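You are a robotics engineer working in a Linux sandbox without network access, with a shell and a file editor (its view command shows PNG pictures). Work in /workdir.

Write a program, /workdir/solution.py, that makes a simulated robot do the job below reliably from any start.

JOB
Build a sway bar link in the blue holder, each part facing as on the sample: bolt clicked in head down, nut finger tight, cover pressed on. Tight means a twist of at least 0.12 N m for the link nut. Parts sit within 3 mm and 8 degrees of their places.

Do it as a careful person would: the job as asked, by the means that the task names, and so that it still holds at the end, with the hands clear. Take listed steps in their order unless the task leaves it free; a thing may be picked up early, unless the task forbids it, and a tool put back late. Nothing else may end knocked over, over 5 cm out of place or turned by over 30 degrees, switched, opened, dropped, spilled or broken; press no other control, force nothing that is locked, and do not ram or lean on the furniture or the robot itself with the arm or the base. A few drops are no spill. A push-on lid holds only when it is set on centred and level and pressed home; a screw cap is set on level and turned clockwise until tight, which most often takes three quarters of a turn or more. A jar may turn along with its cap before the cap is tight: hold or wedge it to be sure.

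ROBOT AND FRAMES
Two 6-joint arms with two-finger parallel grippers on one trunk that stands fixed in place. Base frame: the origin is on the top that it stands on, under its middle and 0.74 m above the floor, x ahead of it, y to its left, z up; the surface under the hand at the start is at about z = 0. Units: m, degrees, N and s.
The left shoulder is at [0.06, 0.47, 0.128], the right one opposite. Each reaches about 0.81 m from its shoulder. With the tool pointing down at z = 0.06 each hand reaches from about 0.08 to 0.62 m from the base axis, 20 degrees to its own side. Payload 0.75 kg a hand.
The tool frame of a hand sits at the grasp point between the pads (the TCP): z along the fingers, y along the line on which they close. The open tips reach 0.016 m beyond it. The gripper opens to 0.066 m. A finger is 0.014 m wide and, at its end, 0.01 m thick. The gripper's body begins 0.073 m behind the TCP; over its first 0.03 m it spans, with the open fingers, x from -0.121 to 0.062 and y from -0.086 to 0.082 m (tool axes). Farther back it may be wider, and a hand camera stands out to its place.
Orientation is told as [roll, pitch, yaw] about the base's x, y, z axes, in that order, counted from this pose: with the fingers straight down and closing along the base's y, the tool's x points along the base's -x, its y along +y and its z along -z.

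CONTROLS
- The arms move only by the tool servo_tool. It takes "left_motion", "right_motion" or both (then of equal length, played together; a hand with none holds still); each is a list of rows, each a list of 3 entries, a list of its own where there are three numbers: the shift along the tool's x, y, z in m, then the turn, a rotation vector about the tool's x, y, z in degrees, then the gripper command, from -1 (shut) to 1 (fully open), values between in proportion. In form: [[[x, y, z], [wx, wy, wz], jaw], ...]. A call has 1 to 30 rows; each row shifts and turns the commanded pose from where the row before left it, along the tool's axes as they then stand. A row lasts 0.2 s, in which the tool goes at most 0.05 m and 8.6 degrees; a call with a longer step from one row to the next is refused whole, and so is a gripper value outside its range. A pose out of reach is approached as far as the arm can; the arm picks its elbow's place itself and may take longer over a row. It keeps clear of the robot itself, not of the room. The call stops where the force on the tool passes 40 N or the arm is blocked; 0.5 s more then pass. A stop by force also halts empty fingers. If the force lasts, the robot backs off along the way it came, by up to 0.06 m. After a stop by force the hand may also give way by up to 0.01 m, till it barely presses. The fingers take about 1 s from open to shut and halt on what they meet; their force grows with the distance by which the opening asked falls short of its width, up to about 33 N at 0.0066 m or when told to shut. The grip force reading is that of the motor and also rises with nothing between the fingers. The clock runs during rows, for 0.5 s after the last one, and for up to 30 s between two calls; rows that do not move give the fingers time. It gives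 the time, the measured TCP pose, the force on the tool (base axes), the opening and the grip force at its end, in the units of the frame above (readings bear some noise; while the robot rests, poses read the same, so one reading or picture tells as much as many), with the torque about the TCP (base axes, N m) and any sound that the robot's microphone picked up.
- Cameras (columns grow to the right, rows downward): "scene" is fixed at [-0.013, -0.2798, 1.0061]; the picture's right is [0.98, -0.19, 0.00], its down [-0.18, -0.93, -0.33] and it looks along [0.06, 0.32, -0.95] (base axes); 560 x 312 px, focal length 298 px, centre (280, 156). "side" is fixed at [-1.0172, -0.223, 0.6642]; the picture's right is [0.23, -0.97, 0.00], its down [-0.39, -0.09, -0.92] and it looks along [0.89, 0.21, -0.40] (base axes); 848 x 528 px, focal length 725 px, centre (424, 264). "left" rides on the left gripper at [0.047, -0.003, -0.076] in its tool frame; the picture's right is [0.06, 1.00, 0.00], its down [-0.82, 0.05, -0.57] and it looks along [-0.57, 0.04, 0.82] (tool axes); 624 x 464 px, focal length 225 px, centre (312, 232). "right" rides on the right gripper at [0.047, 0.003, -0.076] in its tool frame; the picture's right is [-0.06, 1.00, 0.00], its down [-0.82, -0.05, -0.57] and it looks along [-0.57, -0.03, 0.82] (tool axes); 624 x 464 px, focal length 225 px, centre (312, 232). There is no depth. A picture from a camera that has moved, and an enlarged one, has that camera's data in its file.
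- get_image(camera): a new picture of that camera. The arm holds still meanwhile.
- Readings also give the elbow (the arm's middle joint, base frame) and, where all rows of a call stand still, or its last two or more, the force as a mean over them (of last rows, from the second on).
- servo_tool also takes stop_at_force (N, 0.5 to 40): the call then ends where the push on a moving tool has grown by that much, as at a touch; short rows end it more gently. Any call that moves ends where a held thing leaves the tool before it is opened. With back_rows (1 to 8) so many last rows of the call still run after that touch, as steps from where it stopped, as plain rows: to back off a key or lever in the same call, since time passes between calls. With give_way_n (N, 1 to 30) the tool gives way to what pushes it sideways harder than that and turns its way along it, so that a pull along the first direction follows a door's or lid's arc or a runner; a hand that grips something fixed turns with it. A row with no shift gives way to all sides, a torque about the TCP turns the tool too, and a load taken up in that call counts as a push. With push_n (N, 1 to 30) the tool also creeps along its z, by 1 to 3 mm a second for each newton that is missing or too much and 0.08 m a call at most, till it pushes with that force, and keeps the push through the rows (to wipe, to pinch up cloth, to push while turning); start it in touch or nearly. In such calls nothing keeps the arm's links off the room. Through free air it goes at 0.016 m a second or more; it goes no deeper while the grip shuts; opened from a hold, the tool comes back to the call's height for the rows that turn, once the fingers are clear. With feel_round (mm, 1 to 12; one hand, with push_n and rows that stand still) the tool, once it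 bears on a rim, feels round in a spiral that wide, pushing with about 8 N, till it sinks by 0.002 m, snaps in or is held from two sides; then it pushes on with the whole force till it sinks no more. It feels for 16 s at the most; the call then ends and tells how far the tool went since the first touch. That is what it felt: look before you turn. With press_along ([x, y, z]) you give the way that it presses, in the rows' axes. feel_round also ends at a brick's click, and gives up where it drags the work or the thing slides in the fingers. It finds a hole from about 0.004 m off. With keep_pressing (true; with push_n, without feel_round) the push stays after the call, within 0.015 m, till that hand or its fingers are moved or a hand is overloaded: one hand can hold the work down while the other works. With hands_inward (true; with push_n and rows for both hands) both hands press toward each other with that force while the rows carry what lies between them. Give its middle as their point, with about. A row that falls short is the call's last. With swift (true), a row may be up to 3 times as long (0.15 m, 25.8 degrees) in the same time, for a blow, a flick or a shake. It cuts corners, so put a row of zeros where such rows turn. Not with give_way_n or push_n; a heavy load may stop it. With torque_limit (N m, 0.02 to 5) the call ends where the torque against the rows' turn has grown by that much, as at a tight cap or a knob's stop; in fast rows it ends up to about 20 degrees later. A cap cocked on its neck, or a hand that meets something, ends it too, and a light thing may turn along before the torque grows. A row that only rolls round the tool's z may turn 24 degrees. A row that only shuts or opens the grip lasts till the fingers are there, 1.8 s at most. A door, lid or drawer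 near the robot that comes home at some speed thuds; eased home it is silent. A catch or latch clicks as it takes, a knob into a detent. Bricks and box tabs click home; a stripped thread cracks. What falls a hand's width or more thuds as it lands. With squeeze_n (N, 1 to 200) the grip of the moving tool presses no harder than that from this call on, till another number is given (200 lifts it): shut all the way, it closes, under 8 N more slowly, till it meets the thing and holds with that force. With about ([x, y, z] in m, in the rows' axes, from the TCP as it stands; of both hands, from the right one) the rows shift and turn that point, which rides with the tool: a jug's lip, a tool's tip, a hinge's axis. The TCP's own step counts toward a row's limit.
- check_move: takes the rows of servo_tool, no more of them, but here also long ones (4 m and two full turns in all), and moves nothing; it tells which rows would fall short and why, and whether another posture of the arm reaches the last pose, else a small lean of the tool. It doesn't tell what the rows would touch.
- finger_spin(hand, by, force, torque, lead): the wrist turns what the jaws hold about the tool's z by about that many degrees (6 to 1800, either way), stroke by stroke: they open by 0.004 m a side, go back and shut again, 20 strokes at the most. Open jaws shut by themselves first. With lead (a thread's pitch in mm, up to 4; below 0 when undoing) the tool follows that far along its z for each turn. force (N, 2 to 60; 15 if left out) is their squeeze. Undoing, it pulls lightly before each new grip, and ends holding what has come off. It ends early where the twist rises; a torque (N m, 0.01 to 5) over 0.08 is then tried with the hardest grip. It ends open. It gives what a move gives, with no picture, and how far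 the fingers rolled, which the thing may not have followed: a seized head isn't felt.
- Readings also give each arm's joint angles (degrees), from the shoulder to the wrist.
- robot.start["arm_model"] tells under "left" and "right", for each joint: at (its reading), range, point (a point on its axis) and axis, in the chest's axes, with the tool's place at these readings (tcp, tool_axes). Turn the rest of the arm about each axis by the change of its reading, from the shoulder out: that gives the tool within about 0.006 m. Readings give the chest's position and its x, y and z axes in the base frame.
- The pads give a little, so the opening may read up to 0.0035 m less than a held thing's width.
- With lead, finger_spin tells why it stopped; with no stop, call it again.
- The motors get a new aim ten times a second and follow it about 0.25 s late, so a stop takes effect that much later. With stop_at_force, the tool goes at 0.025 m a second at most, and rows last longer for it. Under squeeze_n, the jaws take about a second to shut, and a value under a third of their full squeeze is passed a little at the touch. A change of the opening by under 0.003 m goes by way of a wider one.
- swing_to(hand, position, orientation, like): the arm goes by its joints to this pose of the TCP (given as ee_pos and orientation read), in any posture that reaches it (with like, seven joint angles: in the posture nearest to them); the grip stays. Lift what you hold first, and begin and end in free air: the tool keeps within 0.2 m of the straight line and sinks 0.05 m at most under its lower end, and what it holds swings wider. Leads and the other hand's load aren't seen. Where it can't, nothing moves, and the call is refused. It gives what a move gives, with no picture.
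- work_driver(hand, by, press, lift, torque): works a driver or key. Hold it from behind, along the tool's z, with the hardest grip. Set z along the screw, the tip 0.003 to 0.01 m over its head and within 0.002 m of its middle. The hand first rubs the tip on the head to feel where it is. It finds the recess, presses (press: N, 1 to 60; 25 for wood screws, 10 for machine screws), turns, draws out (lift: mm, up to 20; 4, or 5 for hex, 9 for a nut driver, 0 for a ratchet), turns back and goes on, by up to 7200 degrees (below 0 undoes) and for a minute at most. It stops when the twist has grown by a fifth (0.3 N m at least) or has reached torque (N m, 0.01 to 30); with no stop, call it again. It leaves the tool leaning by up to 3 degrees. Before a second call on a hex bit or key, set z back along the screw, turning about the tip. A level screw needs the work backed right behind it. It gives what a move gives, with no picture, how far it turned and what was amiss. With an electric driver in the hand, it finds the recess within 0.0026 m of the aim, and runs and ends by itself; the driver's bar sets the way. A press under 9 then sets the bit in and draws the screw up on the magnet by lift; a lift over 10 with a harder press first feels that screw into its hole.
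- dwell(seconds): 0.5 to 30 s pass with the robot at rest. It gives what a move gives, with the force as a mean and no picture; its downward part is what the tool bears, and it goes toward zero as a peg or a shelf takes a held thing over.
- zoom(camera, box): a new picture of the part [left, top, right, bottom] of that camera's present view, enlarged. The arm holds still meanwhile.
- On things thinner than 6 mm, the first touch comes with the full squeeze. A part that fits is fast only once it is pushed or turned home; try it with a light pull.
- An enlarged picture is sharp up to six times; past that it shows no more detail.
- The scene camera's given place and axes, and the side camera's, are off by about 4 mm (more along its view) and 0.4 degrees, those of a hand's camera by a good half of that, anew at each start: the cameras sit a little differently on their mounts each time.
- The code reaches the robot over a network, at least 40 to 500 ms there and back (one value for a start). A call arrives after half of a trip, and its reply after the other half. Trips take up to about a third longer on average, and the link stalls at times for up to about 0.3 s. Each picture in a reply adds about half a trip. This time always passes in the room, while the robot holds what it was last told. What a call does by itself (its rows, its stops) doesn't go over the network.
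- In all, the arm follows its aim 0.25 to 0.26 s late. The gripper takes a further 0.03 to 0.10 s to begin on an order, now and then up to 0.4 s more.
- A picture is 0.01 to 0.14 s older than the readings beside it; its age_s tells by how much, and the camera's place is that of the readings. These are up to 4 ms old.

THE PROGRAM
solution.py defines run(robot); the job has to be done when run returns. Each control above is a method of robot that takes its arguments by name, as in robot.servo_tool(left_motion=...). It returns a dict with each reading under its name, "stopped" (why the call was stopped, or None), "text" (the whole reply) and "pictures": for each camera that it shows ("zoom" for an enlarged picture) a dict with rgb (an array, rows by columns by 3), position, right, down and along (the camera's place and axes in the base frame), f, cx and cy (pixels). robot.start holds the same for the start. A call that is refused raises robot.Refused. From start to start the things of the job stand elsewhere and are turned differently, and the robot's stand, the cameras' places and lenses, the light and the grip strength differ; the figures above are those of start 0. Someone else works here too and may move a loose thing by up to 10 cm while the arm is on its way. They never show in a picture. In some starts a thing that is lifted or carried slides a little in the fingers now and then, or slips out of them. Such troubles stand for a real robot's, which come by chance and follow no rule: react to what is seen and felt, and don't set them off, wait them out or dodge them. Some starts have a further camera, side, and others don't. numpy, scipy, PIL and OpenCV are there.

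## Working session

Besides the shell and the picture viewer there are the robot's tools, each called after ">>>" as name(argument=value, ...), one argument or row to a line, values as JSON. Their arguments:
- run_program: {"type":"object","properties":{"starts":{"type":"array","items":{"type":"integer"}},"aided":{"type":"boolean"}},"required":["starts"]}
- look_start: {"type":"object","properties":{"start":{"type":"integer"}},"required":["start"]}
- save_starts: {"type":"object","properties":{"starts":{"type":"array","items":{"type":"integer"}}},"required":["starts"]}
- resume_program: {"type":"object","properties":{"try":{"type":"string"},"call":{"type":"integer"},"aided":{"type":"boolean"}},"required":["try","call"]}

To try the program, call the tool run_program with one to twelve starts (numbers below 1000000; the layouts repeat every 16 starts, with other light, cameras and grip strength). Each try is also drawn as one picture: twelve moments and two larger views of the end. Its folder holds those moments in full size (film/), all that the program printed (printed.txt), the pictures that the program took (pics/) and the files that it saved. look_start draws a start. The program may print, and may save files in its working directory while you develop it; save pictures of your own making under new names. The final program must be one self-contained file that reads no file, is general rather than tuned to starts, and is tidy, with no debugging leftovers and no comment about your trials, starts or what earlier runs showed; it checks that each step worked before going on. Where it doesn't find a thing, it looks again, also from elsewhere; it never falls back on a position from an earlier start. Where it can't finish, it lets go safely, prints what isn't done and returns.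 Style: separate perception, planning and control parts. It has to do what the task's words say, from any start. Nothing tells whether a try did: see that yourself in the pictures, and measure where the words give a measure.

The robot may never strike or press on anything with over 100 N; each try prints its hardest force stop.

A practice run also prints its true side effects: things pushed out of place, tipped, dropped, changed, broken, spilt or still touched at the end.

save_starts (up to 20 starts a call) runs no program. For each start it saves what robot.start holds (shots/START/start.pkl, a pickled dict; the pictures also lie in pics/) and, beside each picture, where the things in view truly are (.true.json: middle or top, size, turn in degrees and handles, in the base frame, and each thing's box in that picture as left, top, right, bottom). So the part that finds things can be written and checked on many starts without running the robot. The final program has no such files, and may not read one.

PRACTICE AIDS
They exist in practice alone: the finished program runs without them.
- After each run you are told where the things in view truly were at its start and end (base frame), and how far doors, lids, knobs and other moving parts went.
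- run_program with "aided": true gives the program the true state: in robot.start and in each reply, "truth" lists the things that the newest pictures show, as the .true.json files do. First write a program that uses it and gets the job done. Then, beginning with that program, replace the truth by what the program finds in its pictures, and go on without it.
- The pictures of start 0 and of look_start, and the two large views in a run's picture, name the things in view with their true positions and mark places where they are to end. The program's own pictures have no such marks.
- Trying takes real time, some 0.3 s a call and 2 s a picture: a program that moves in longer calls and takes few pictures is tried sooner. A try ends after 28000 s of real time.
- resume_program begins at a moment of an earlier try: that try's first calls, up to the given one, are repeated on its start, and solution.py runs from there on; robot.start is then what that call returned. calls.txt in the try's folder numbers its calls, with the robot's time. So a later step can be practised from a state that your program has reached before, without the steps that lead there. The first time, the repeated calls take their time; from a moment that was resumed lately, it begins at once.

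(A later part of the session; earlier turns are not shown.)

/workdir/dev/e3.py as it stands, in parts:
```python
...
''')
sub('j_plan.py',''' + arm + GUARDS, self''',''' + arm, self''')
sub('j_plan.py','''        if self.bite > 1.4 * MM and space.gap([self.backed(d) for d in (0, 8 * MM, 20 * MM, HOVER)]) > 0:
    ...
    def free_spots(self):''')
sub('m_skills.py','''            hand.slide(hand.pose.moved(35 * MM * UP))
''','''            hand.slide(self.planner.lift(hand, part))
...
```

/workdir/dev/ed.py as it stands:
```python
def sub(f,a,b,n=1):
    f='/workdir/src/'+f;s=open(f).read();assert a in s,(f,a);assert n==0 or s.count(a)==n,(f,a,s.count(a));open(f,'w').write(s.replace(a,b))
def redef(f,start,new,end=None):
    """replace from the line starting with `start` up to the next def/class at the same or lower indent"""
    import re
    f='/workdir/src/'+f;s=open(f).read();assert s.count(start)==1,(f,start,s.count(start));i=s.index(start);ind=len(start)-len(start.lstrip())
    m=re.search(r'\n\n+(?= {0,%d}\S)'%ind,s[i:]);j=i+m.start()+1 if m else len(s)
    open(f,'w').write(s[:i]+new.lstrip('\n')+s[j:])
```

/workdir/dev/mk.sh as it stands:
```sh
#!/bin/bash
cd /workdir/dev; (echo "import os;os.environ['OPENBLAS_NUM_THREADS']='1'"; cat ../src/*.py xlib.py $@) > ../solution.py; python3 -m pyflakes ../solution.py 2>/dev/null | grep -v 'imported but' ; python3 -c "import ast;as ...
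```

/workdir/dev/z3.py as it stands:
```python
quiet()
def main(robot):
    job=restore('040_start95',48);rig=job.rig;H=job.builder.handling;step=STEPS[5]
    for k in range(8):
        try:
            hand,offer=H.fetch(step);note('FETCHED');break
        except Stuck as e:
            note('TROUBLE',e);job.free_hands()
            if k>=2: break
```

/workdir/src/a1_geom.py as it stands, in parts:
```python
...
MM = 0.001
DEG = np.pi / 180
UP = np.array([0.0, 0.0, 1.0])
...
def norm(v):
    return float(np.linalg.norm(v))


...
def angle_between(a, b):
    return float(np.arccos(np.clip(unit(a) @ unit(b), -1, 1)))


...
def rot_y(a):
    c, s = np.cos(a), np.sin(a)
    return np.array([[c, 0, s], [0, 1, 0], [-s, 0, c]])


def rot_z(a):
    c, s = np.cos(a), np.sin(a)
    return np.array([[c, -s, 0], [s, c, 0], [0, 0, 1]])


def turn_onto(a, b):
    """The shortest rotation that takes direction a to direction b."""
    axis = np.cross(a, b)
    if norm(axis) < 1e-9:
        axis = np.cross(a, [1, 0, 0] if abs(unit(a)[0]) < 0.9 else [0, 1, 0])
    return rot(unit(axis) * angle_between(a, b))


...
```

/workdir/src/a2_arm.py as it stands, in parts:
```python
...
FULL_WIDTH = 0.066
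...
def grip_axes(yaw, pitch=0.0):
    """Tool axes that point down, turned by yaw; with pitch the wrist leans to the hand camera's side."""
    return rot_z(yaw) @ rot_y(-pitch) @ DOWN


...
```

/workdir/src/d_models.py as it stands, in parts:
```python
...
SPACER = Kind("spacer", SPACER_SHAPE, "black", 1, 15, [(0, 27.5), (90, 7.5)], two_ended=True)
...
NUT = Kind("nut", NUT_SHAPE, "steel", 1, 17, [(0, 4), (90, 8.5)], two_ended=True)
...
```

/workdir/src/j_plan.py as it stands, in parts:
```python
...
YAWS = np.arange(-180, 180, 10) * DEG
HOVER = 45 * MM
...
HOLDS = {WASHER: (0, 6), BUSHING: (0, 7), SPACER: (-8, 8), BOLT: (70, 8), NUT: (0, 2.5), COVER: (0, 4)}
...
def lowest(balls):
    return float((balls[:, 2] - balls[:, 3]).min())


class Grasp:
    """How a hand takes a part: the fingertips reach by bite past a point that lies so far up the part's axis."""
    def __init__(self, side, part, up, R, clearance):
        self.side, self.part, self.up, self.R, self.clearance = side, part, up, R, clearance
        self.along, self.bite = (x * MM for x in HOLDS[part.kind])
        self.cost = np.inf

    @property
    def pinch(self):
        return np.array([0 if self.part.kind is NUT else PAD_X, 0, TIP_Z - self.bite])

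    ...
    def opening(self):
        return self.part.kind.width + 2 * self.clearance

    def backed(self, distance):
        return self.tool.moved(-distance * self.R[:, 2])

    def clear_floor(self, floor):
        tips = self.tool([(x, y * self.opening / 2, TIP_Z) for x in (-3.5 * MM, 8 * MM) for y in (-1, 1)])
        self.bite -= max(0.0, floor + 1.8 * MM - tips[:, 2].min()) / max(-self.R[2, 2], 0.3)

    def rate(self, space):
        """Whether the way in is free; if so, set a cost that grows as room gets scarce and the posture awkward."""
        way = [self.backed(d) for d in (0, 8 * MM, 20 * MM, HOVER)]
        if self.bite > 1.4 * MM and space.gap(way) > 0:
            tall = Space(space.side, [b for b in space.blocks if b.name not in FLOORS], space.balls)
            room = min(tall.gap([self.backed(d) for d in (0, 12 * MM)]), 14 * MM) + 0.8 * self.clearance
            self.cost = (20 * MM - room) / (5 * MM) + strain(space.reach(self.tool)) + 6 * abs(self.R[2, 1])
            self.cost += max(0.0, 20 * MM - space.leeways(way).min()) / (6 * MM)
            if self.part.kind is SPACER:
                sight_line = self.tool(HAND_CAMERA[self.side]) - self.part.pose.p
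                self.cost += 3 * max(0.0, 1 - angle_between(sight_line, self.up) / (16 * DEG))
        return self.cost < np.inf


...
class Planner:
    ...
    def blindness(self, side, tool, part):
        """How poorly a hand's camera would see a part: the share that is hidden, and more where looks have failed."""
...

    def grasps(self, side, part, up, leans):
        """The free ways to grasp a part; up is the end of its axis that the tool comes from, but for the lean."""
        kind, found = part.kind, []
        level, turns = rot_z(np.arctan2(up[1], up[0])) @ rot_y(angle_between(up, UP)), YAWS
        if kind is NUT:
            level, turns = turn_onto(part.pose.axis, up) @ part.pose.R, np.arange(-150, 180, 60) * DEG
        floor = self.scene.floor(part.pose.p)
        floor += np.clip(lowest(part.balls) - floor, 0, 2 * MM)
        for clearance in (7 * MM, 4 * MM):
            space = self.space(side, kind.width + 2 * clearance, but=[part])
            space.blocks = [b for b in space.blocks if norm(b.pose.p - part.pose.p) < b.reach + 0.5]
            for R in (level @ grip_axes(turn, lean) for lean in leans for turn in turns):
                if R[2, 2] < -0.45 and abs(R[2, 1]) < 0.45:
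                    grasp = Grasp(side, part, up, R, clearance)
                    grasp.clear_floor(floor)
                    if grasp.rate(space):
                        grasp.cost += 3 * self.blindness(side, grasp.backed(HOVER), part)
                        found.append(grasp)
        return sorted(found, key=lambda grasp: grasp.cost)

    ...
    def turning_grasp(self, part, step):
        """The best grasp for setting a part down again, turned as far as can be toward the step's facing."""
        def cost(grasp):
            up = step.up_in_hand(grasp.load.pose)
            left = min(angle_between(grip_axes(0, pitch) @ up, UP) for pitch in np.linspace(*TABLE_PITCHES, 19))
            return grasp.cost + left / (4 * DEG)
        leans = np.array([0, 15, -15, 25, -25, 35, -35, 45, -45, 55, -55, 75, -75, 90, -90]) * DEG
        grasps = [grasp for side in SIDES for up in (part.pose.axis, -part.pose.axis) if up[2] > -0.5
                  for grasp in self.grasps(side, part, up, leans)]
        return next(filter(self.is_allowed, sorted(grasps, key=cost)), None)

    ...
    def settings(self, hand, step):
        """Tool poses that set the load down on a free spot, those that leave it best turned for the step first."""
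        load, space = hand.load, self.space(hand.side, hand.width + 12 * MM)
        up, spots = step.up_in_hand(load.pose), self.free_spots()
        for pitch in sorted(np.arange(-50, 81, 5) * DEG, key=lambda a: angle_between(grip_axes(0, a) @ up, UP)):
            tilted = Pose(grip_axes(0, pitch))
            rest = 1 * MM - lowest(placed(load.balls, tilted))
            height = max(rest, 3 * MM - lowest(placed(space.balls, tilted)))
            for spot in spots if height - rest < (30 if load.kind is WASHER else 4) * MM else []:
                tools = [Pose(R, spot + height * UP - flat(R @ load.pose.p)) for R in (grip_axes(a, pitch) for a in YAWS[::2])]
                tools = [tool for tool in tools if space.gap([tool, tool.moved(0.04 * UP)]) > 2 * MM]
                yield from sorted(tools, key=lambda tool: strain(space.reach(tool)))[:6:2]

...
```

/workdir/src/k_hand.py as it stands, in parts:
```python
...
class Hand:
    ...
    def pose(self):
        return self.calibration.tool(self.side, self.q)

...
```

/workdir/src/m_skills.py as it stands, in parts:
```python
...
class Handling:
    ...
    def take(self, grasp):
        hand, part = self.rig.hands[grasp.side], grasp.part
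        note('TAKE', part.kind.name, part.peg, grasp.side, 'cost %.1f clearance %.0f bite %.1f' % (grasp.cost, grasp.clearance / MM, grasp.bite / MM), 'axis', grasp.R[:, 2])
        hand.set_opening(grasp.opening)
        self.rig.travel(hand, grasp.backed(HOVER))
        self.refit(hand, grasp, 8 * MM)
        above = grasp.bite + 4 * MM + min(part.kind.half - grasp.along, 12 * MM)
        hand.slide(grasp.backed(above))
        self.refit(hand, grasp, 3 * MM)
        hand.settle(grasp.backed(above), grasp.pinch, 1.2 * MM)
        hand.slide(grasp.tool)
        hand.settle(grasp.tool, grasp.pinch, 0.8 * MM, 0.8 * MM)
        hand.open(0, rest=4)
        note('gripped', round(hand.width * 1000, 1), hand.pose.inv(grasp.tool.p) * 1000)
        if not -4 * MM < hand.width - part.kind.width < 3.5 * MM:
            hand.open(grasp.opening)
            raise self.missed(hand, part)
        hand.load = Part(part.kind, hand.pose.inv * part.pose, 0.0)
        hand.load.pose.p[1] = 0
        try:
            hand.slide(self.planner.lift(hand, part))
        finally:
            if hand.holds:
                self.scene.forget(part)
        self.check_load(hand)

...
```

```bash
cd /workdir/dev; cat > e4.py <<'E'
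from ed import *
sub('j_plan.py','''        self.along, self.bite = (x * MM for x in HOLDS[part.kind])
        self.cost = np.inf
''','''        self.along, self.bite = (x * MM for x in HOLDS[part.kind])
        self.width, self.cost = part.kind.width, np.inf
        self.by_ends = abs(up @ R[:, 1]) > 0.9
        if self.by_ends:
            self.along, self.width = 0.0, 2 * part.kind.half
''')
sub('j_plan.py','''        return self.part.kind.width + 2 * self.clearance
''','''        return self.width + 2 * self.clearance
''')
sub('j_plan.py','''            if self.part.kind is SPACER:
''','''            self.cost += max(0.0, 3 * MM - self.bite) / MM
            if self.part.kind is SPACER:
''')
redef('j_plan.py','    def grasps(','''    def free_grasps(self, side, part, up, orientations, clearances):
        """The grasps of a part, with the tool in any of some orientations, that have a free way in; the best first."""
        floor, found = self.scene.floor(part.pose.p), []
        floor += np.clip(lowest(part.balls) - floor, -1 * MM, 2 * MM)
        for clearance in clearances:
            grasps = [Grasp(side, part, up, R, clearance) for R in orientations if R[2, 2] < -0.45 and abs(R[2, 1]) < 0.45]
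            space = self.space(side, grasps[0].opening if grasps else 0, but=[part])
            space.blocks = [b for b in space.blocks if norm(b.pose.p - part.pose.p) < b.reach + 0.5]
            for grasp in grasps:
                grasp.clear_floor(floor)
                if grasp.rate(space):
                    grasp.cost += 3 * self.blindness(side, grasp.backed(HOVER), part)
                    found.append(grasp)
        return sorted(found, key=lambda grasp: grasp.cost)

    def grasps(self, side, part, up, leans):
        """The free ways to grasp a part across; up is the end of its axis that the tool comes from, but for the lean."""
        level, turns = rot_z(np.arctan2(up[1], up[0])) @ rot_y(angle_between(up, UP)), YAWS
        if part.kind is NUT:
            level, turns = turn_onto(part.pose.axis, up) @ part.pose.R, np.arange(-150, 180, 60) * DEG
        orientations = [level @ grip_axes(turn, lean) for lean in leans for turn in turns]
        return self.free_grasps(side, part, up, orientations, (7 * MM, 4 * MM))

    def end_grasps(self, side, part, up):
        """The free ways to grasp the lying spacer by its two ends, which serve only to move it."""
        if part.kind is not SPACER or abs(up[2]) > 0.3:
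            return []
        orientations = [grip_axes(np.arctan2(up[1], up[0]) + 90 * DEG, lean) for lean in np.arange(-50, 51, 10) * DEG]
        return self.free_grasps(side, part, up, orientations, (5 * MM, 3 * MM))
''')
sub('j_plan.py','''            return grasp.cost + left / (4 * DEG)
''','''            return grasp.cost + (9 if grasp.by_ends else left / (4 * DEG))
''')
sub('j_plan.py','''                  for grasp in self.grasps(side, part, up, leans)]''','''                  for grasp in self.grasps(side, part, up, leans) + self.end_grasps(side, part, up)]''')
sub('j_plan.py','''key=lambda a: angle_between(grip_axes(0, a) @ up, UP)):''','''key=lambda a: angle_between(grip_axes(0, a) @ up, UP) + abs(a) / 50):''')
sub('m_skills.py','''hand.width - part.kind.width < 3.5''','''hand.width - grasp.width < 3.5''')
sub('j_plan.py','''self.space(hand.side, hand.width + 12 * MM)
        up, spots''','''self.space(hand.side, min(hand.width + 12 * MM, FULL_WIDTH))
        up, spots''')
E
python3 e4.py; ./mk.sh z3.py
```

```text
(no output)
```

>>> resume_program(
  try="040_start95",
  call=48,
)

```text
start 95: the program ran to its end; ended at 170 s after 26 calls; force stops 0; side effects: none; picture: runs/043_start95/film.png
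truly, at the start (base frame, m): dished washer middle [0.183, 0.255, 0.023], turned -94.0 degrees; red bushing middle [0.0, 0.246, 0.01], turned 46.0 degrees; red bushing middle [-0.019, -0.099, 0.029], turned -91.0 degrees; dished washer middle [0.11, -0.165, 0.018], turned -91.0 degrees; black spacer middle [0.05, 0.343, 0.008], turned 85.0 degrees; dished washer middle [0.046, -0.099, 0.023], turned -91.0 degrees; red bushing middle [0.264, -0.066, 0.01], turned -160.0 degrees; red bushing middle [0.248, 0.25, 0.029], turned -94.0 degrees; dished washer middle [0.124, 0.325, 0.018], turned -94.0 degrees; long link bolt middle [0.253, 0.315, 0.091], turned -94.0 degrees; link nut middle [-0.02, -0.164, 0.023], turned -91.0 degrees; yellow nut cover middle [-0.02, -0.27, 0.009], turned 90.0 degrees; sample link middle [0.34, -0.04, 0.094], turned -90.0 degrees; sample sign middle [0.34, -0.165, 0.023], turned -90.0 degrees; bolt board middle [0.186, 0.29, 0.017], turned -94.0 degrees; grease tube middle [0.54, 0.41, 0.075], turned -96.0 degrees
truly, at the end (base frame, m): dished washer middle [0.183, 0.255, 0.023], turned -94.0 degrees; red bushing middle [0.0, 0.246, 0.01], turned 46.0 degrees; red bushing middle [-0.019, -0.099, 0.029], turned -91.0 degrees; dished washer middle [0.11, -0.165, 0.018], turned -91.0 degrees; black spacer middle [0.05, 0.343, 0.008], turned 85.0 degrees; dished washer middle [0.046, -0.099, 0.023], turned -91.0 degrees; red bushing middle [0.264, -0.066, 0.01], turned -160.0 degrees; red bushing middle [0.248, 0.25, 0.029], turned -94.0 degrees; dished washer middle [0.124, 0.325, 0.018], turned -94.0 degrees; long link bolt middle [0.253, 0.315, 0.091], turned -94.0 degrees; link nut middle [-0.02, -0.164, 0.023], turned -91.0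 degrees; yellow nut cover middle [-0.02, -0.27, 0.009], turned 90.0 degrees; bolt board middle [0.186, 0.29, 0.017], turned -94.0 degrees; washer fluid jug middle [0.54, -0.42, 0.135], turned -82.0 degrees; sample sign middle [0.34, -0.165, 0.023], turned -90.0 degrees
```

```bash
cd /workdir/runs; cut -c1-150 043_start95/notes.txt | head -50
```

```text
[52] examined spacer [ 46.57 341.34   8.25] [-0.99  0.1  -0.06] -> [ 47.51 341.61   6.6 ] [-1.    0.07 -0.  ] [(0.65, 90), (0.36, 88), (0.32, 90), (0.
[55] TAKE spacer None left cost 10.2 clearance 4 bite 2.0 axis [ 0.03  0.34 -0.94]
[56] STOPPED left hand out of reach, approached as far as the arm can: row 14 (row 14: the arm would meet the robot's body; short by 0.006 m and 4.0 d
[56] TROUBLE the left arm was stopped: out of reach
[60] examined spacer [ 47.51 341.61   6.6 ] [-1.    0.07 -0.  ] -> [ 47.5  341.31   6.7 ] [-1.    0.07 -0.01] [(0.65, 90), (0.37, 88), (0.32, 87), (0.
[63] TAKE spacer None left cost 13.9 clearance 4 bite 1.4 axis [ 0.52  0.11 -0.85]
[64] STOPPED left hand out of reach, approached as far as the arm can: row 17 (row 17: the arm would meet the robot's body; short by 0.005 m and 3.0 d
[64] TROUBLE the left arm was stopped: out of reach
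[68] examined spacer [ 47.5  341.31   6.7 ] [-1.    0.07 -0.01] -> [ 47.49 341.37   6.72] [-1.    0.07 -0.  ] [(0.64, 90), (0.37, 88), (0.26, 83), (0.
[71] TAKE spacer None left cost 10.1 clearance 4 bite 2.1 axis [ 0.03  0.34 -0.94]
[72] STOPPED left hand out of reach, approached as far as the arm can: row 18 (row 18: the arm would meet the robot's body; short by 0.008 m and 6.0 d
[72] TROUBLE the left arm was stopped: out of reach
```

```bash
cd /workdir; wc -l src/*.py; ls runs | tail -20; du -sh runs; df -h /workdir | tail -1; cat dev/mk.sh; cat dev/z3.py; cat dev/y5.py; cat dev/xlib.py
```

```text
   110 src/a1_geom.py
    60 src/a2_arm.py
   145 src/b_shapes.py
   215 src/c_fit.py
    85 src/d_models.py
   147 src/e_calib.py
    83 src/f_eyes.py
   263 src/g_detect.py
   198 src/h_space.py
   223 src/i_scene.py
   378 src/j_plan.py
   238 src/k_hand.py
   149 src/l_rig.py
   176 src/m_skills.py
   212 src/n_build.py
   129 src/o_job.py
  2811 total
037_start82
037_start84
037_start85
037_start87
037_start89
037_start90
037_start92
038_start82
039_start0
040_start102
040_start103
040_start105
040_start91
040_start93
040_start94
040_start95
040_start96
041_start0
042_start95
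043_start95
1.4G	runs
/dev/vda        252G  3.0G   79G   4% /
#!/bin/bash
cd /workdir/dev; (echo "import os;os.environ['OPENBLAS_NUM_THREADS']='1'"; cat ../src/*.py xlib.py $@) > ../solution.py; python3 -m pyflakes ../solution.py 2>/dev/null | grep -v 'imported but' ; python3 -c "import ast;ast.parse(open('../solution.py').read())"
quiet()
def main(robot):
    job=restore('040_start95',48);rig=job.rig;H=job.builder.handling;step=STEPS[5]
    for k in range(8):
        try:
            hand,offer=H.fetch(step);note('FETCHED');break
        except Stuck as e:
            note('TROUBLE',e);job.free_hands()
            if k>=2: break
quiet()


import time,pickle,os,sys,traceback,io
np.set_printoptions(precision=2,suppress=True,linewidth=200)
class Log:
    def __init__(s,robot): s.r=robot;s.L=[];s.start=robot.start;s.Refused=robot.Refused;s.n=0;s.tag=None;s.truth=robot.start.get('truth');s.clock=0
    def __getattr__(s,n):
        def f(**k):
            t=time.time();s.n+=1
            try: r=getattr(s.r,n)(**k)
            except s.Refused as e: note('REFUSED',n,e);raise
            e={kk:v for kk,v in r.items() if kk!='pictures'}
            e['cams']={c:{kk:v for kk,v in p.items() if kk!='rgb'} for c,p in r.get('pictures',{}).items()}
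            for c,p in r.get('pictures',{}).items(): cv2.imwrite('im_%04d.png'%s.n,p['rgb'][:,:,::-1])
            if r.get('truth'): s.truth=r['truth']
            s.clock=r.get('clock',s.clock)
            s.L.append(dict(n=s.n,fn=n,args=k,r=e,wall=time.time()-t,t0=t,tag=s.tag))
            return r
        return f
    def save(s): pickle.dump(s.L,open('log.pkl','wb'))
LOG=None
def note(*a):
    with open('notes.txt','a') as f: print('[%d]'%(LOG.n if LOG else 0),*a,file=f)
def _named(): return {k:v for k,v in globals().items() if isinstance(v,(Kind,Shape,type)) and (not isinstance(v,type) or v.__module__==__name__)}
class _P(pickle.Pickler):
    def persistent_id(s,o):
        if o is LOG: return 'LOG'
        if isinstance(o,(Kind,Shape,type)):
            for k,v in _named().items():
                if v is o: return k
class _U(pickle.Unpickler):
    def persistent_load(s,k): return globals()[k]
def checkpoint(obj,tag=''):
    def slim(v): v.blurred={}
    for v in getattr(obj,'rig',obj).eyes.lenses.values(): slim(v)
    with open('ck_%04d.pkl'%LOG.n,'wb') as f: _P(f).dump(obj)
    note('CHECKPOINT',tag,'t=%.0f'%LOG.clock);LOG.save()
def restore(run,n):
    if LOG: LOG.n=n
    return _U(open('/workdir/runs/%s/ck_%04d.pkl'%(run,n),'rb')).load()
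def run(robot):
    global LOG
    LOG=L=Log(robot);pickle.dump(robot.start,open('start.pkl','wb'))
    try: main(L)
    except Exception: note(traceback.format_exc());print(traceback.format_exc()[-500:])
    finally: L.save()
def tr(name,near=None):
    return [(t['centre'],t.get('tilt'),t.get('foot_top_z'),t['yaw']) for t in LOG.truth or [] if name in t['name'] and (near is None or norm(flat(np.array(t['centre'])-near))<0.03)]
def refoot(rig,foot):
    c=rig.calibration;c.footing={'left':np.zeros(3),'right':np.r_[foot,0]*MM}
    c.told_mount['right'].p[:2]=(0.047,0.0029)
    for s in c.sightings:
        if s.source=='right': s.q=joints_for('right',s.told*c.told_mount['right'].inv)
    c.solve();c.solve();h=rig.hands['right']
    h.q=joints_for('right',tool_at('right',h.q).moved(c.footing['right']));h.aim=joints_for('right',tool_at('right',h.aim).moved(c.footing['right']))
    for p,st in zip(rig.scene.stack,STEPS): p.pose=st.seat(rig.scene.fixture('holder'))
    rig.scene.expect_pegged_parts()
def quiet():
    global note
    old=note
    def note(*a):
        if a[0] not in ('   nudge',): old(*a)
def brief(r): return ' | '.join(l for l in r['text'].splitlines() if not re.match(r'(left|right)_|chest|clock|(left|right) joints',l))[:700]
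```

```bash
cd /workdir; cat src/j_plan.py
```

```text
# ======================================================================
# Planning: the steps of the job
# ======================================================================

BOLT_TOP, NUT_HEIGHT, THREAD_PITCH = 0.186, 0.1773, 1.5 * MM


def bolt_end(point):
    return Pose(None, flat(point) + (BOLT_TOP - BOLT_END.high[2]) * UP)


class Step:
    """A part's place on the link: the way that its axis faces and the height (mm) of its middle. Its mouth, so far
    up from its middle, meets what it goes into or onto at the height of the entry."""

    def __init__(self, kind, facing, height, entry=BOLT_TOP / MM, mouth=None):
        self.kind, self.facing, self.height, self.entry = kind, facing, height * MM, entry * MM
        self.mouth = -kind.half if mouth is None else mouth * MM

    def target(self, point):
        """The shape at the top of the link that the part is aimed at, and its pose over a point."""
        return (NUT.shape, Pose(None, flat(point) + NUT_HEIGHT * UP)) if self.kind is COVER else (BOLT_END, bolt_end(point))

    def ups(self, pose):
        """The ends of a part at a pose that may point up on the link."""
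        return [pose.axis, -pose.axis] if self.kind.two_ended else [self.facing * pose.axis]

    def up_in_hand(self, pose):
        return min(self.ups(pose), key=lambda up: up[2])

    def tilt(self, pose):
        return min(angle_between(up, UP) for up in self.ups(pose))

    def seat(self, holder):
        return Pose(holder.R @ (FLIPPED if self.facing < 0 else rot_z(30 * DEG)), holder.p + self.height * UP)


STEPS = [Step(BOLT, 1, 104, entry=29),
         Step(WASHER, 1, 32.6), Step(BUSHING, 1, 41.2), Step(BUSHING, -1, 61.4), Step(WASHER, -1, 70, mouth=1.5),
         Step(SPACER, 1, 101),
         Step(WASHER, 1, 132), Step(BUSHING, 1, 140.7), Step(BUSHING, -1, 161), Step(WASHER, -1, 169.7, mouth=1.5),
         Step(NUT, 1, NUT_HEIGHT / MM), Step(COVER, 1, 181.7, entry=181.3)]


def first_step(kind):
    return next(step for step in STEPS if step.kind is kind)


# ======================================================================
# Planning: where the hands go
# ======================================================================

PARKED = {side: Pose(grip_axes(0), (0.27, SHOULDER[side][1], 0.28)) for side in SIDES}
YAWS = np.arange(-180, 180, 10) * DEG
HOVER = 45 * MM
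PAD_X = 2 * MM
HOLDS = {WASHER: (0, 6), BUSHING: (0, 7), SPACER: (-8, 8), BOLT: (70, 8), NUT: (0, 2.5), COVER: (0, 4)}
LEANS = [np.array(group) * DEG for group in ((10,), (0, 20, -15, 30, -30), (40, -40, 50, -50, 60, -60))]
LOOKOUT_STANDS = [(0.03, 0), (0, 0), (0.06, 0), (0.03, 0.04), (0.03, -0.03), (0.1, 0), (0, 0.08), (0, 0.03, 25), (0, 0.03, 40)]
TABLE_PITCHES = np.array([-35, 55]) * DEG


class Stuck(Exception):
    """A step of the job cannot be done as things stand."""


class Halted(Stuck):
    """A move was cut short."""


def other_side(side):
    return SIDES[side == "left"]


def waist_toward(side, point):
    way = point - SHOULDER[side]
    return float(np.arctan2(way[1], way[0]))


def strain(q):
    """How awkward a posture is: with the wrist wound up or straight, or the arm stretched."""
    return (q[5] / 2.2) ** 2 + q[3] ** 2 + 0.3 / q[4] + 0.15 / (q[2] - 18 * DEG)


def nut_grasp(nut, yaw):
    """The pose, turned by about yaw, that has the fingers on two flats of the nut on the bolt."""
    return Pose(grip_axes(yaw + wrap(nut.yaw + 30 * DEG - yaw, 60 * DEG)), nut.p + (TIP_Z - 2 * MM) * UP)


def lowest(balls):
    return float((balls[:, 2] - balls[:, 3]).min())


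class Grasp:
    """How a hand takes a part: the fingertips reach by bite past a point that lies so far up the part's axis."""

    def __init__(self, side, part, up, R, clearance):
        self.side, self.part, self.up, self.R, self.clearance = side, part, up, R, clearance
        self.along, self.bite = (x * MM for x in HOLDS[part.kind])
        self.width, self.cost = part.kind.width, np.inf
        self.by_ends = abs(up @ R[:, 1]) > 0.9
        if self.by_ends:
            self.along, self.width = 0.0, 2 * part.kind.half

    @property
    def pinch(self):
        return np.array([0 if self.part.kind is NUT else PAD_X, 0, TIP_Z - self.bite])

    @property
    def tool(self):
        return Pose(self.R, self.part.pose.p + self.along * self.up - self.R @ self.pinch)

    @property
    def load(self):
        return Part(self.part.kind, self.tool.inv * self.part.pose, 0.0)

    @property
    def opening(self):
        return self.width + 2 * self.clearance

    def backed(self, distance):
        return self.tool.moved(-distance * self.R[:, 2])

    def clear_floor(self, floor):
        tips = self.tool([(x, y * self.opening / 2, TIP_Z) for x in (-3.5 * MM, 8 * MM) for y in (-1, 1)])
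        self.bite -= max(0.0, floor + 1.8 * MM - tips[:, 2].min()) / max(-self.R[2, 2], 0.3)

    def rate(self, space):
        """Whether the way in is free; if so, set a cost that grows as room gets scarce and the posture awkward."""
        way = [self.backed(d) for d in (0, 8 * MM, 20 * MM, HOVER)]
        if self.bite > 1.4 * MM and space.gap(way) > 0:
            tall = Space(space.side, [b for b in space.blocks if b.name not in FLOORS], space.balls)
            room = min(tall.gap([self.backed(d) for d in (0, 12 * MM)]), 14 * MM) + 0.8 * self.clearance
            self.cost = (20 * MM - room) / (5 * MM) + strain(space.reach(self.tool)) + 6 * abs(self.R[2, 1])
            self.cost += max(0.0, 20 * MM - space.leeways(way).min()) / (6 * MM)
            self.cost += max(0.0, 3 * MM - self.bite) / MM
            if self.part.kind is SPACER:
                sight_line = self.tool(HAND_CAMERA[self.side]) - self.part.pose.p
                self.cost += 3 * max(0.0, 1 - angle_between(sight_line, self.up) / (16 * DEG))
        return self.cost < np.inf


class Offer:
    """How a hand presents its load for a step: upright, with the tool turned by about yaw and the mouth at a place."""

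    def __init__(self, load, step, holder, yaw):
        self.load, self.step, self.seat, self.yaw = load, step, step.seat(holder), yaw
        self.place, self.cost = holder.p + step.entry * UP, np.inf

    @property
    def mouth(self):
        return self.load.pose.p + self.step.mouth * self.step.up_in_hand(self.load.pose)

    def tool(self, height=0.0):
        R = grip_axes(self.yaw)
        R = turn_onto(R @ self.step.up_in_hand(self.load.pose), UP) @ R
        if self.step.kind is BOLT:
            R = rot_z(wrap(self.seat.yaw - Pose(R @ self.load.pose.R).yaw, 60 * DEG)) @ R
        return Pose(R, self.place + height * UP - R @ self.mouth)


class Planner:
    def __init__(self, scene, hands):
        self.scene, self.hands, self.failed_grasps = scene, hands, []

    def balls(self, width, load=None):
        return np.vstack([gripper_balls(width)] + ([load.balls] if load else []))

    def space(self, side, width=None, load=None, but=(), alone=True):
        """The room of an arm whose fingers are so far apart and hold the load; alone, as if the other were parked."""
        far = self.hands[other_side(side)]
        q = joints_for(far.side, PARKED[far.side]) if alone else far.true_joints
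        tool = tool_at(far.side, q)
        arm = [Cloud(placed(self.balls(far.width, far.load), tool), 5 * MM, "other hand"),
               Cloud(arm_balls(far.side, q, tool.p - HAND_LENGTH * tool.axis), 10 * MM, "other arm")]
        width = self.hands[side].width if width is None else width
        return Space(side, self.scene.blocks(but) + arm, self.balls(width, load))

    def route(self, hand, goal, berth=20 * MM, but=()):
        space = self.space(hand.side, max(hand.width, hand.opening), hand.load, but, alone=False)
        target = space.reach(goal)
        path = None if target is None else space.route(hand.true_joints, target, berth)
        if path is None:
            raise Stuck(f"the {hand.side} arm finds no free way")
        return path

    def blindness(self, side, tool, part):
        """How poorly a hand's camera would see a part: the share that is hidden, and more where looks have failed."""
        eye, points = tool(HAND_CAMERA[side]), part.balls[:, :3]
        rays = points[:, None] + np.linspace(0, 1, 40)[:, None] * (eye - points)[:, None]
        hidden = np.zeros(len(points), bool)
        for block in self.scene.screens(part):
            hidden |= (block.distance(rays) < -block.berth).any(1)
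        failed = sum(angle_between(flat(way), flat(eye - part.pose.p)) < 35 * DEG for way in self.scene.failed_looks(part))
        return hidden.mean() + 0.5 * failed

    def lookouts(self, side, point, turn, pitch, distance, berth):
        """Poses from which the hand's camera looks at a point, turned about so far from the arm's own way."""
        space, waist = self.space(side, FULL_WIDTH), waist_toward(side, point)

        def lookout(yaw, back, more, lean=0):
            R = rot_z(waist) @ rot_y(lean * DEG) @ grip_axes(yaw, pitch)
            return Pose(R, point - back * heading(waist) - R[:, 2] * (distance + more))

        for change in np.array([0, 15, -15, 30, -30, 50, -50, 70, -70, 100, -100]) * DEG:
            poses = (lookout(turn + change, *stand) for stand in LOOKOUT_STANDS)
            yield from islice((pose for pose in poses if space.gap([pose]) > berth and space.leeways([pose]) > 15 * MM), 1)

    def choose(self, step):
        """The waiting part that is best turned for a step."""
        def cost(part):
            tilt = step.tilt(part.pose)
            return tilt + 0.4 * len(self.scene.failed_looks(part)) + (0.3 * np.sign(tilt - 1) if part.peg else 0)
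        return min(self.scene.waiting(step.kind), key=cost, default=None)

    def free_grasps(self, side, part, up, orientations, clearances):
        """The grasps of a part, with the tool in any of some orientations, that have a free way in; the best first."""
        floor, found = self.scene.floor(part.pose.p), []
        floor += np.clip(lowest(part.balls) - floor, -1 * MM, 2 * MM)
        for clearance in clearances:
            grasps = [Grasp(side, part, up, R, clearance) for R in orientations if R[2, 2] < -0.45 and abs(R[2, 1]) < 0.45]
            space = self.space(side, grasps[0].opening if grasps else 0, but=[part])
            space.blocks = [b for b in space.blocks if norm(b.pose.p - part.pose.p) < b.reach + 0.5]
            for grasp in grasps:
                grasp.clear_floor(floor)
                if grasp.rate(space):
                    grasp.cost += 3 * self.blindness(side, grasp.backed(HOVER), part)
                    found.append(grasp)
        return sorted(found, key=lambda grasp: grasp.cost)

    def grasps(self, side, part, up, leans):
        """The free ways to grasp a part across; up is the end of its axis that the tool comes from, but for the lean."""
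        level, turns = rot_z(np.arctan2(up[1], up[0])) @ rot_y(angle_between(up, UP)), YAWS
        if part.kind is NUT:
            level, turns = turn_onto(part.pose.axis, up) @ part.pose.R, np.arange(-150, 180, 60) * DEG
        orientations = [level @ grip_axes(turn, lean) for lean in leans for turn in turns]
        return self.free_grasps(side, part, up, orientations, (7 * MM, 4 * MM))

    def end_grasps(self, side, part, up):
        """The free ways to grasp the lying spacer by its two ends, which serve only to move it."""
        if part.kind is not SPACER or abs(up[2]) > 0.3:
            return []
        orientations = [grip_axes(np.arctan2(up[1], up[0]) + 90 * DEG, lean) for lean in np.arange(-50, 51, 10) * DEG]
        return self.free_grasps(side, part, up, orientations, (5 * MM, 3 * MM))

    def is_allowed(self, grasp):
        """Whether a grasp has not failed before and, with some room to spare, keeps clear of the arm's own foot."""
        tool, inward = grasp.tool, flat(SHOULDER[grasp.side] - grasp.tool.p)
        if any(norm(tool.p - bad.p) < 10 * MM and norm(tool.minus(bad)[3:]) < 15 * DEG for bad in self.failed_grasps):
            return False
        return norm(inward) > 0.27 or self.hands[grasp.side].may_reach(
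            [grasp.backed(distance).moved(5 * MM * unit(inward)) for distance in (HOVER, HOVER / 2, -2 * MM)])

    def offer(self, side, load, step):
        """The easiest way for an arm to present a load, if there is one."""
        space = self.space(side, load.kind.width + 10 * MM)
        offers = [Offer(load, step, self.scene.fixture("holder"), yaw) for yaw in YAWS]
        for offer in offers:
            gap = space.gap([offer.tool(height) for height in (-8 * MM, 0, 10 * MM)])
            if gap > 0:
                offer.cost = strain(space.reach(offer.tool(5 * MM))) + max(0.0, 1 - gap / 0.02)
        best = min(offers, key=lambda offer: offer.cost)
        return best if best.cost < np.inf else None

    def direct_grasp(self, part, step):
        """The best grasp with which a part can be mounted without being set down again."""
        rated = []
        for leans in [(0,)] if part.kind is NUT else LEANS:
            for side, up, lean in product(SIDES, step.ups(part.pose), leans):
                for grasp in islice(filter(self.is_allowed, self.grasps(side, part, up, [lean])), 1):
                    offer = self.offer(side, grasp.load, step)
                    if offer:
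                        rated.append((grasp.cost + offer.cost + abs(lean - 10 * DEG) + self.idle(side), grasp))
            if rated and min(cost for cost, _ in rated) < 4:
                break
        return min(rated, key=lambda pair: pair[0])[1] if rated else None

    def idle(self, side):
        return 0.3 * self.hands[side].parked

    def turning_grasp(self, part, step):
        """The best grasp for setting a part down again, turned as far as can be toward the step's facing."""
        def cost(grasp):
            up = step.up_in_hand(grasp.load.pose)
            left = min(angle_between(grip_axes(0, pitch) @ up, UP) for pitch in np.linspace(*TABLE_PITCHES, 19))
            return grasp.cost + (9 if grasp.by_ends else left / (4 * DEG))
        leans = np.array([0, 15, -15, 25, -25, 35, -35, 45, -45, 55, -55, 75, -75, 90, -90]) * DEG
        grasps = [grasp for side in SIDES for up in (part.pose.axis, -part.pose.axis) if up[2] > -0.5
                  for grasp in self.grasps(side, part, up, leans) + self.end_grasps(side, part, up)]
        return next(filter(self.is_allowed, sorted(grasps, key=cost)), None)

    def lift(self, hand, part):
        """Where a hand takes a part that it has just gripped: straight up, or also out from under the link's rings."""
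        space, start = self.space(hand.side, load=hand.load, but=[part]), hand.pose
        space.blocks = [block for block in space.blocks if block.name not in FLOORS]
        outward = unit(flat(part.pose.p - self.scene.fixture("holder").p)) * (part.peg is None)
        goals = [start.moved(35 * MM * UP + out * MM * outward) for out in (0, 12, 25)]
        return max(goals, key=lambda goal: min(space.gap([start.toward(goal, share) for share in (0.25, 0.5, 1)]), 5 * MM))

    def in_the_way(self):
        """The loose parts that will be hard to get at once the link stands next to them."""
        return [part for part in self.scene.parts
                if part.peg is None and norm(flat(part.pose.p - self.scene.fixture("holder").p)) < 0.06]

    def free_spots(self):
        """Places on the table with much room around them, the roomiest first."""
        spots = np.array([(x, y, 0.02) for x in np.arange(-0.04, 0.33, 0.02) for y in np.arange(-0.34, 0.35, 0.02)])
        spots = spots[cdist(spots, list(SHOULDER.values())).min(1) > 0.27]
        room = np.min([block.distance(spots) for block in self.scene.blocks()[1:]], axis=0)
        chosen = []
        for k in np.argsort(-np.minimum(room, 0.09) + 0.03 * np.linalg.norm(spots - (0.18, 0, 0), axis=1)):
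            if room[k] > 0.035 and self.scene.on_table(spots[k], 0.06) and all(norm(spots[k] - s) > 0.05 for s in chosen):
                chosen.append(spots[k])
        return [flat(spot) for spot in chosen]

    def settings(self, hand, step):
        """Tool poses that set the load down on a free spot, those that leave it best turned for the step first."""
        load, space = hand.load, self.space(hand.side, min(hand.width + 12 * MM, FULL_WIDTH))
        up, spots = step.up_in_hand(load.pose), self.free_spots()
        for pitch in sorted(np.arange(-50, 81, 5) * DEG, key=lambda a: angle_between(grip_axes(0, a) @ up, UP) + abs(a) / 50):
            tilted = Pose(grip_axes(0, pitch))
            rest = 1 * MM - lowest(placed(load.balls, tilted))
            height = max(rest, 3 * MM - lowest(placed(space.balls, tilted)))
            for spot in spots if height - rest < (30 if load.kind is WASHER else 4) * MM else []:
                tools = [Pose(R, spot + height * UP - flat(R @ load.pose.p)) for R in (grip_axes(a, pitch) for a in YAWS[::2])]
                tools = [tool for tool in tools if space.gap([tool, tool.moved(0.04 * UP)]) > 2 * MM]
                yield from sorted(tools, key=lambda tool: strain(space.reach(tool)))[:6:2]

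    def setting(self, hand, step):
        """A pose for setting the load down, if possible one from which it can be mounted with the next grasp."""
        tools = list(islice(self.settings(hand, step), 8))
        for tool in tools:
            if self.direct_grasp(Part(hand.load.kind, tool * hand.load.pose, 0.0), step):
                return tool
        if not tools:
            raise Stuck(f"there is no room to set the {hand.load.kind.name} down")
        return tools[0]

    def tip_lookout(self, hand, offer, lens):
        """A pose close to an offer's from which the camera sees the bolt's tip past the load."""
        space, wrist = self.space(hand.side, load=hand.load), Pose(None, (0, 0, -HAND_LENGTH))
        shape, end = offer.step.target(offer.place)
        hiders, rated = [hidden_by(hand.load.kind.shape, hand.pose * hand.load.pose)], []
        clear = BOLT_TOP - offer.step.entry + offer.step.mouth + offer.step.kind.half
        for height, swing in product(np.array([7, 14, 24, 36]) * MM, np.array([0, 3, 5, 7, 9, 12, -5]) * DEG):
            tool = offer.tool(clear + height) * wrist * Pose(rot_y(-swing)) * wrist.inv
            if space.gap([tool.toward(offer.tool(clear + 7 * MM), share) for share in (0, 0.3, 0.6)]) > 4 * MM:
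                pose = hand.pose * tool.inv * end
                seen = len(visible_edges(lens, shape, pose, hiders)[0])
                whole = len(shape.edges(pose.inv(lens.pose.p), shape.size / 25)[0])
                rated.append((min(seen / whole, 0.95) - norm(tool.p - offer.tool().p) / 0.1, tool))
        if not rated:
            raise Stuck("the hand's camera cannot be brought to see the bolt's tip")
        return max(rated, key=lambda pair: pair[0])[1]

    def over_link(self, height):
        """The nearer arm, and its pose with the wrist not rolled and the fingertips on the link's axis at a height."""
        point = self.scene.fixture("holder").p + (height + TIP_Z) * UP
        side = min(SIDES, key=lambda side: norm(point - SHOULDER[side]))
        return side, Pose(grip_axes(waist_toward(side, point)), point)

    def way_out(self, hand):
        """How far a hand has to go straight up to be clear of everything."""
        space, heights = self.space(hand.side, load=hand.load), np.arange(0, 0.14, 0.005)
        gaps = [min(space.gap([hand.pose.moved(height * UP)]), 12 * MM) for height in heights]
        return heights[np.argmax(gaps)]

    def deepest(self, hand, offer):
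        """How far below the entry the hand can follow its load down the bolt."""
        space = self.space(hand.side, hand.width)
        wide = self.space(hand.side, hand.width + 12 * MM)
        full = offer.step.entry - offer.step.height - offer.step.mouth - 5 * MM
        depth = min(8 * MM, full)
        while depth < full and min(s.gap([offer.tool(-depth - 7 * MM)]) for s in (space, wide)) > 1 * MM:
            depth += 3 * MM
        return depth
```

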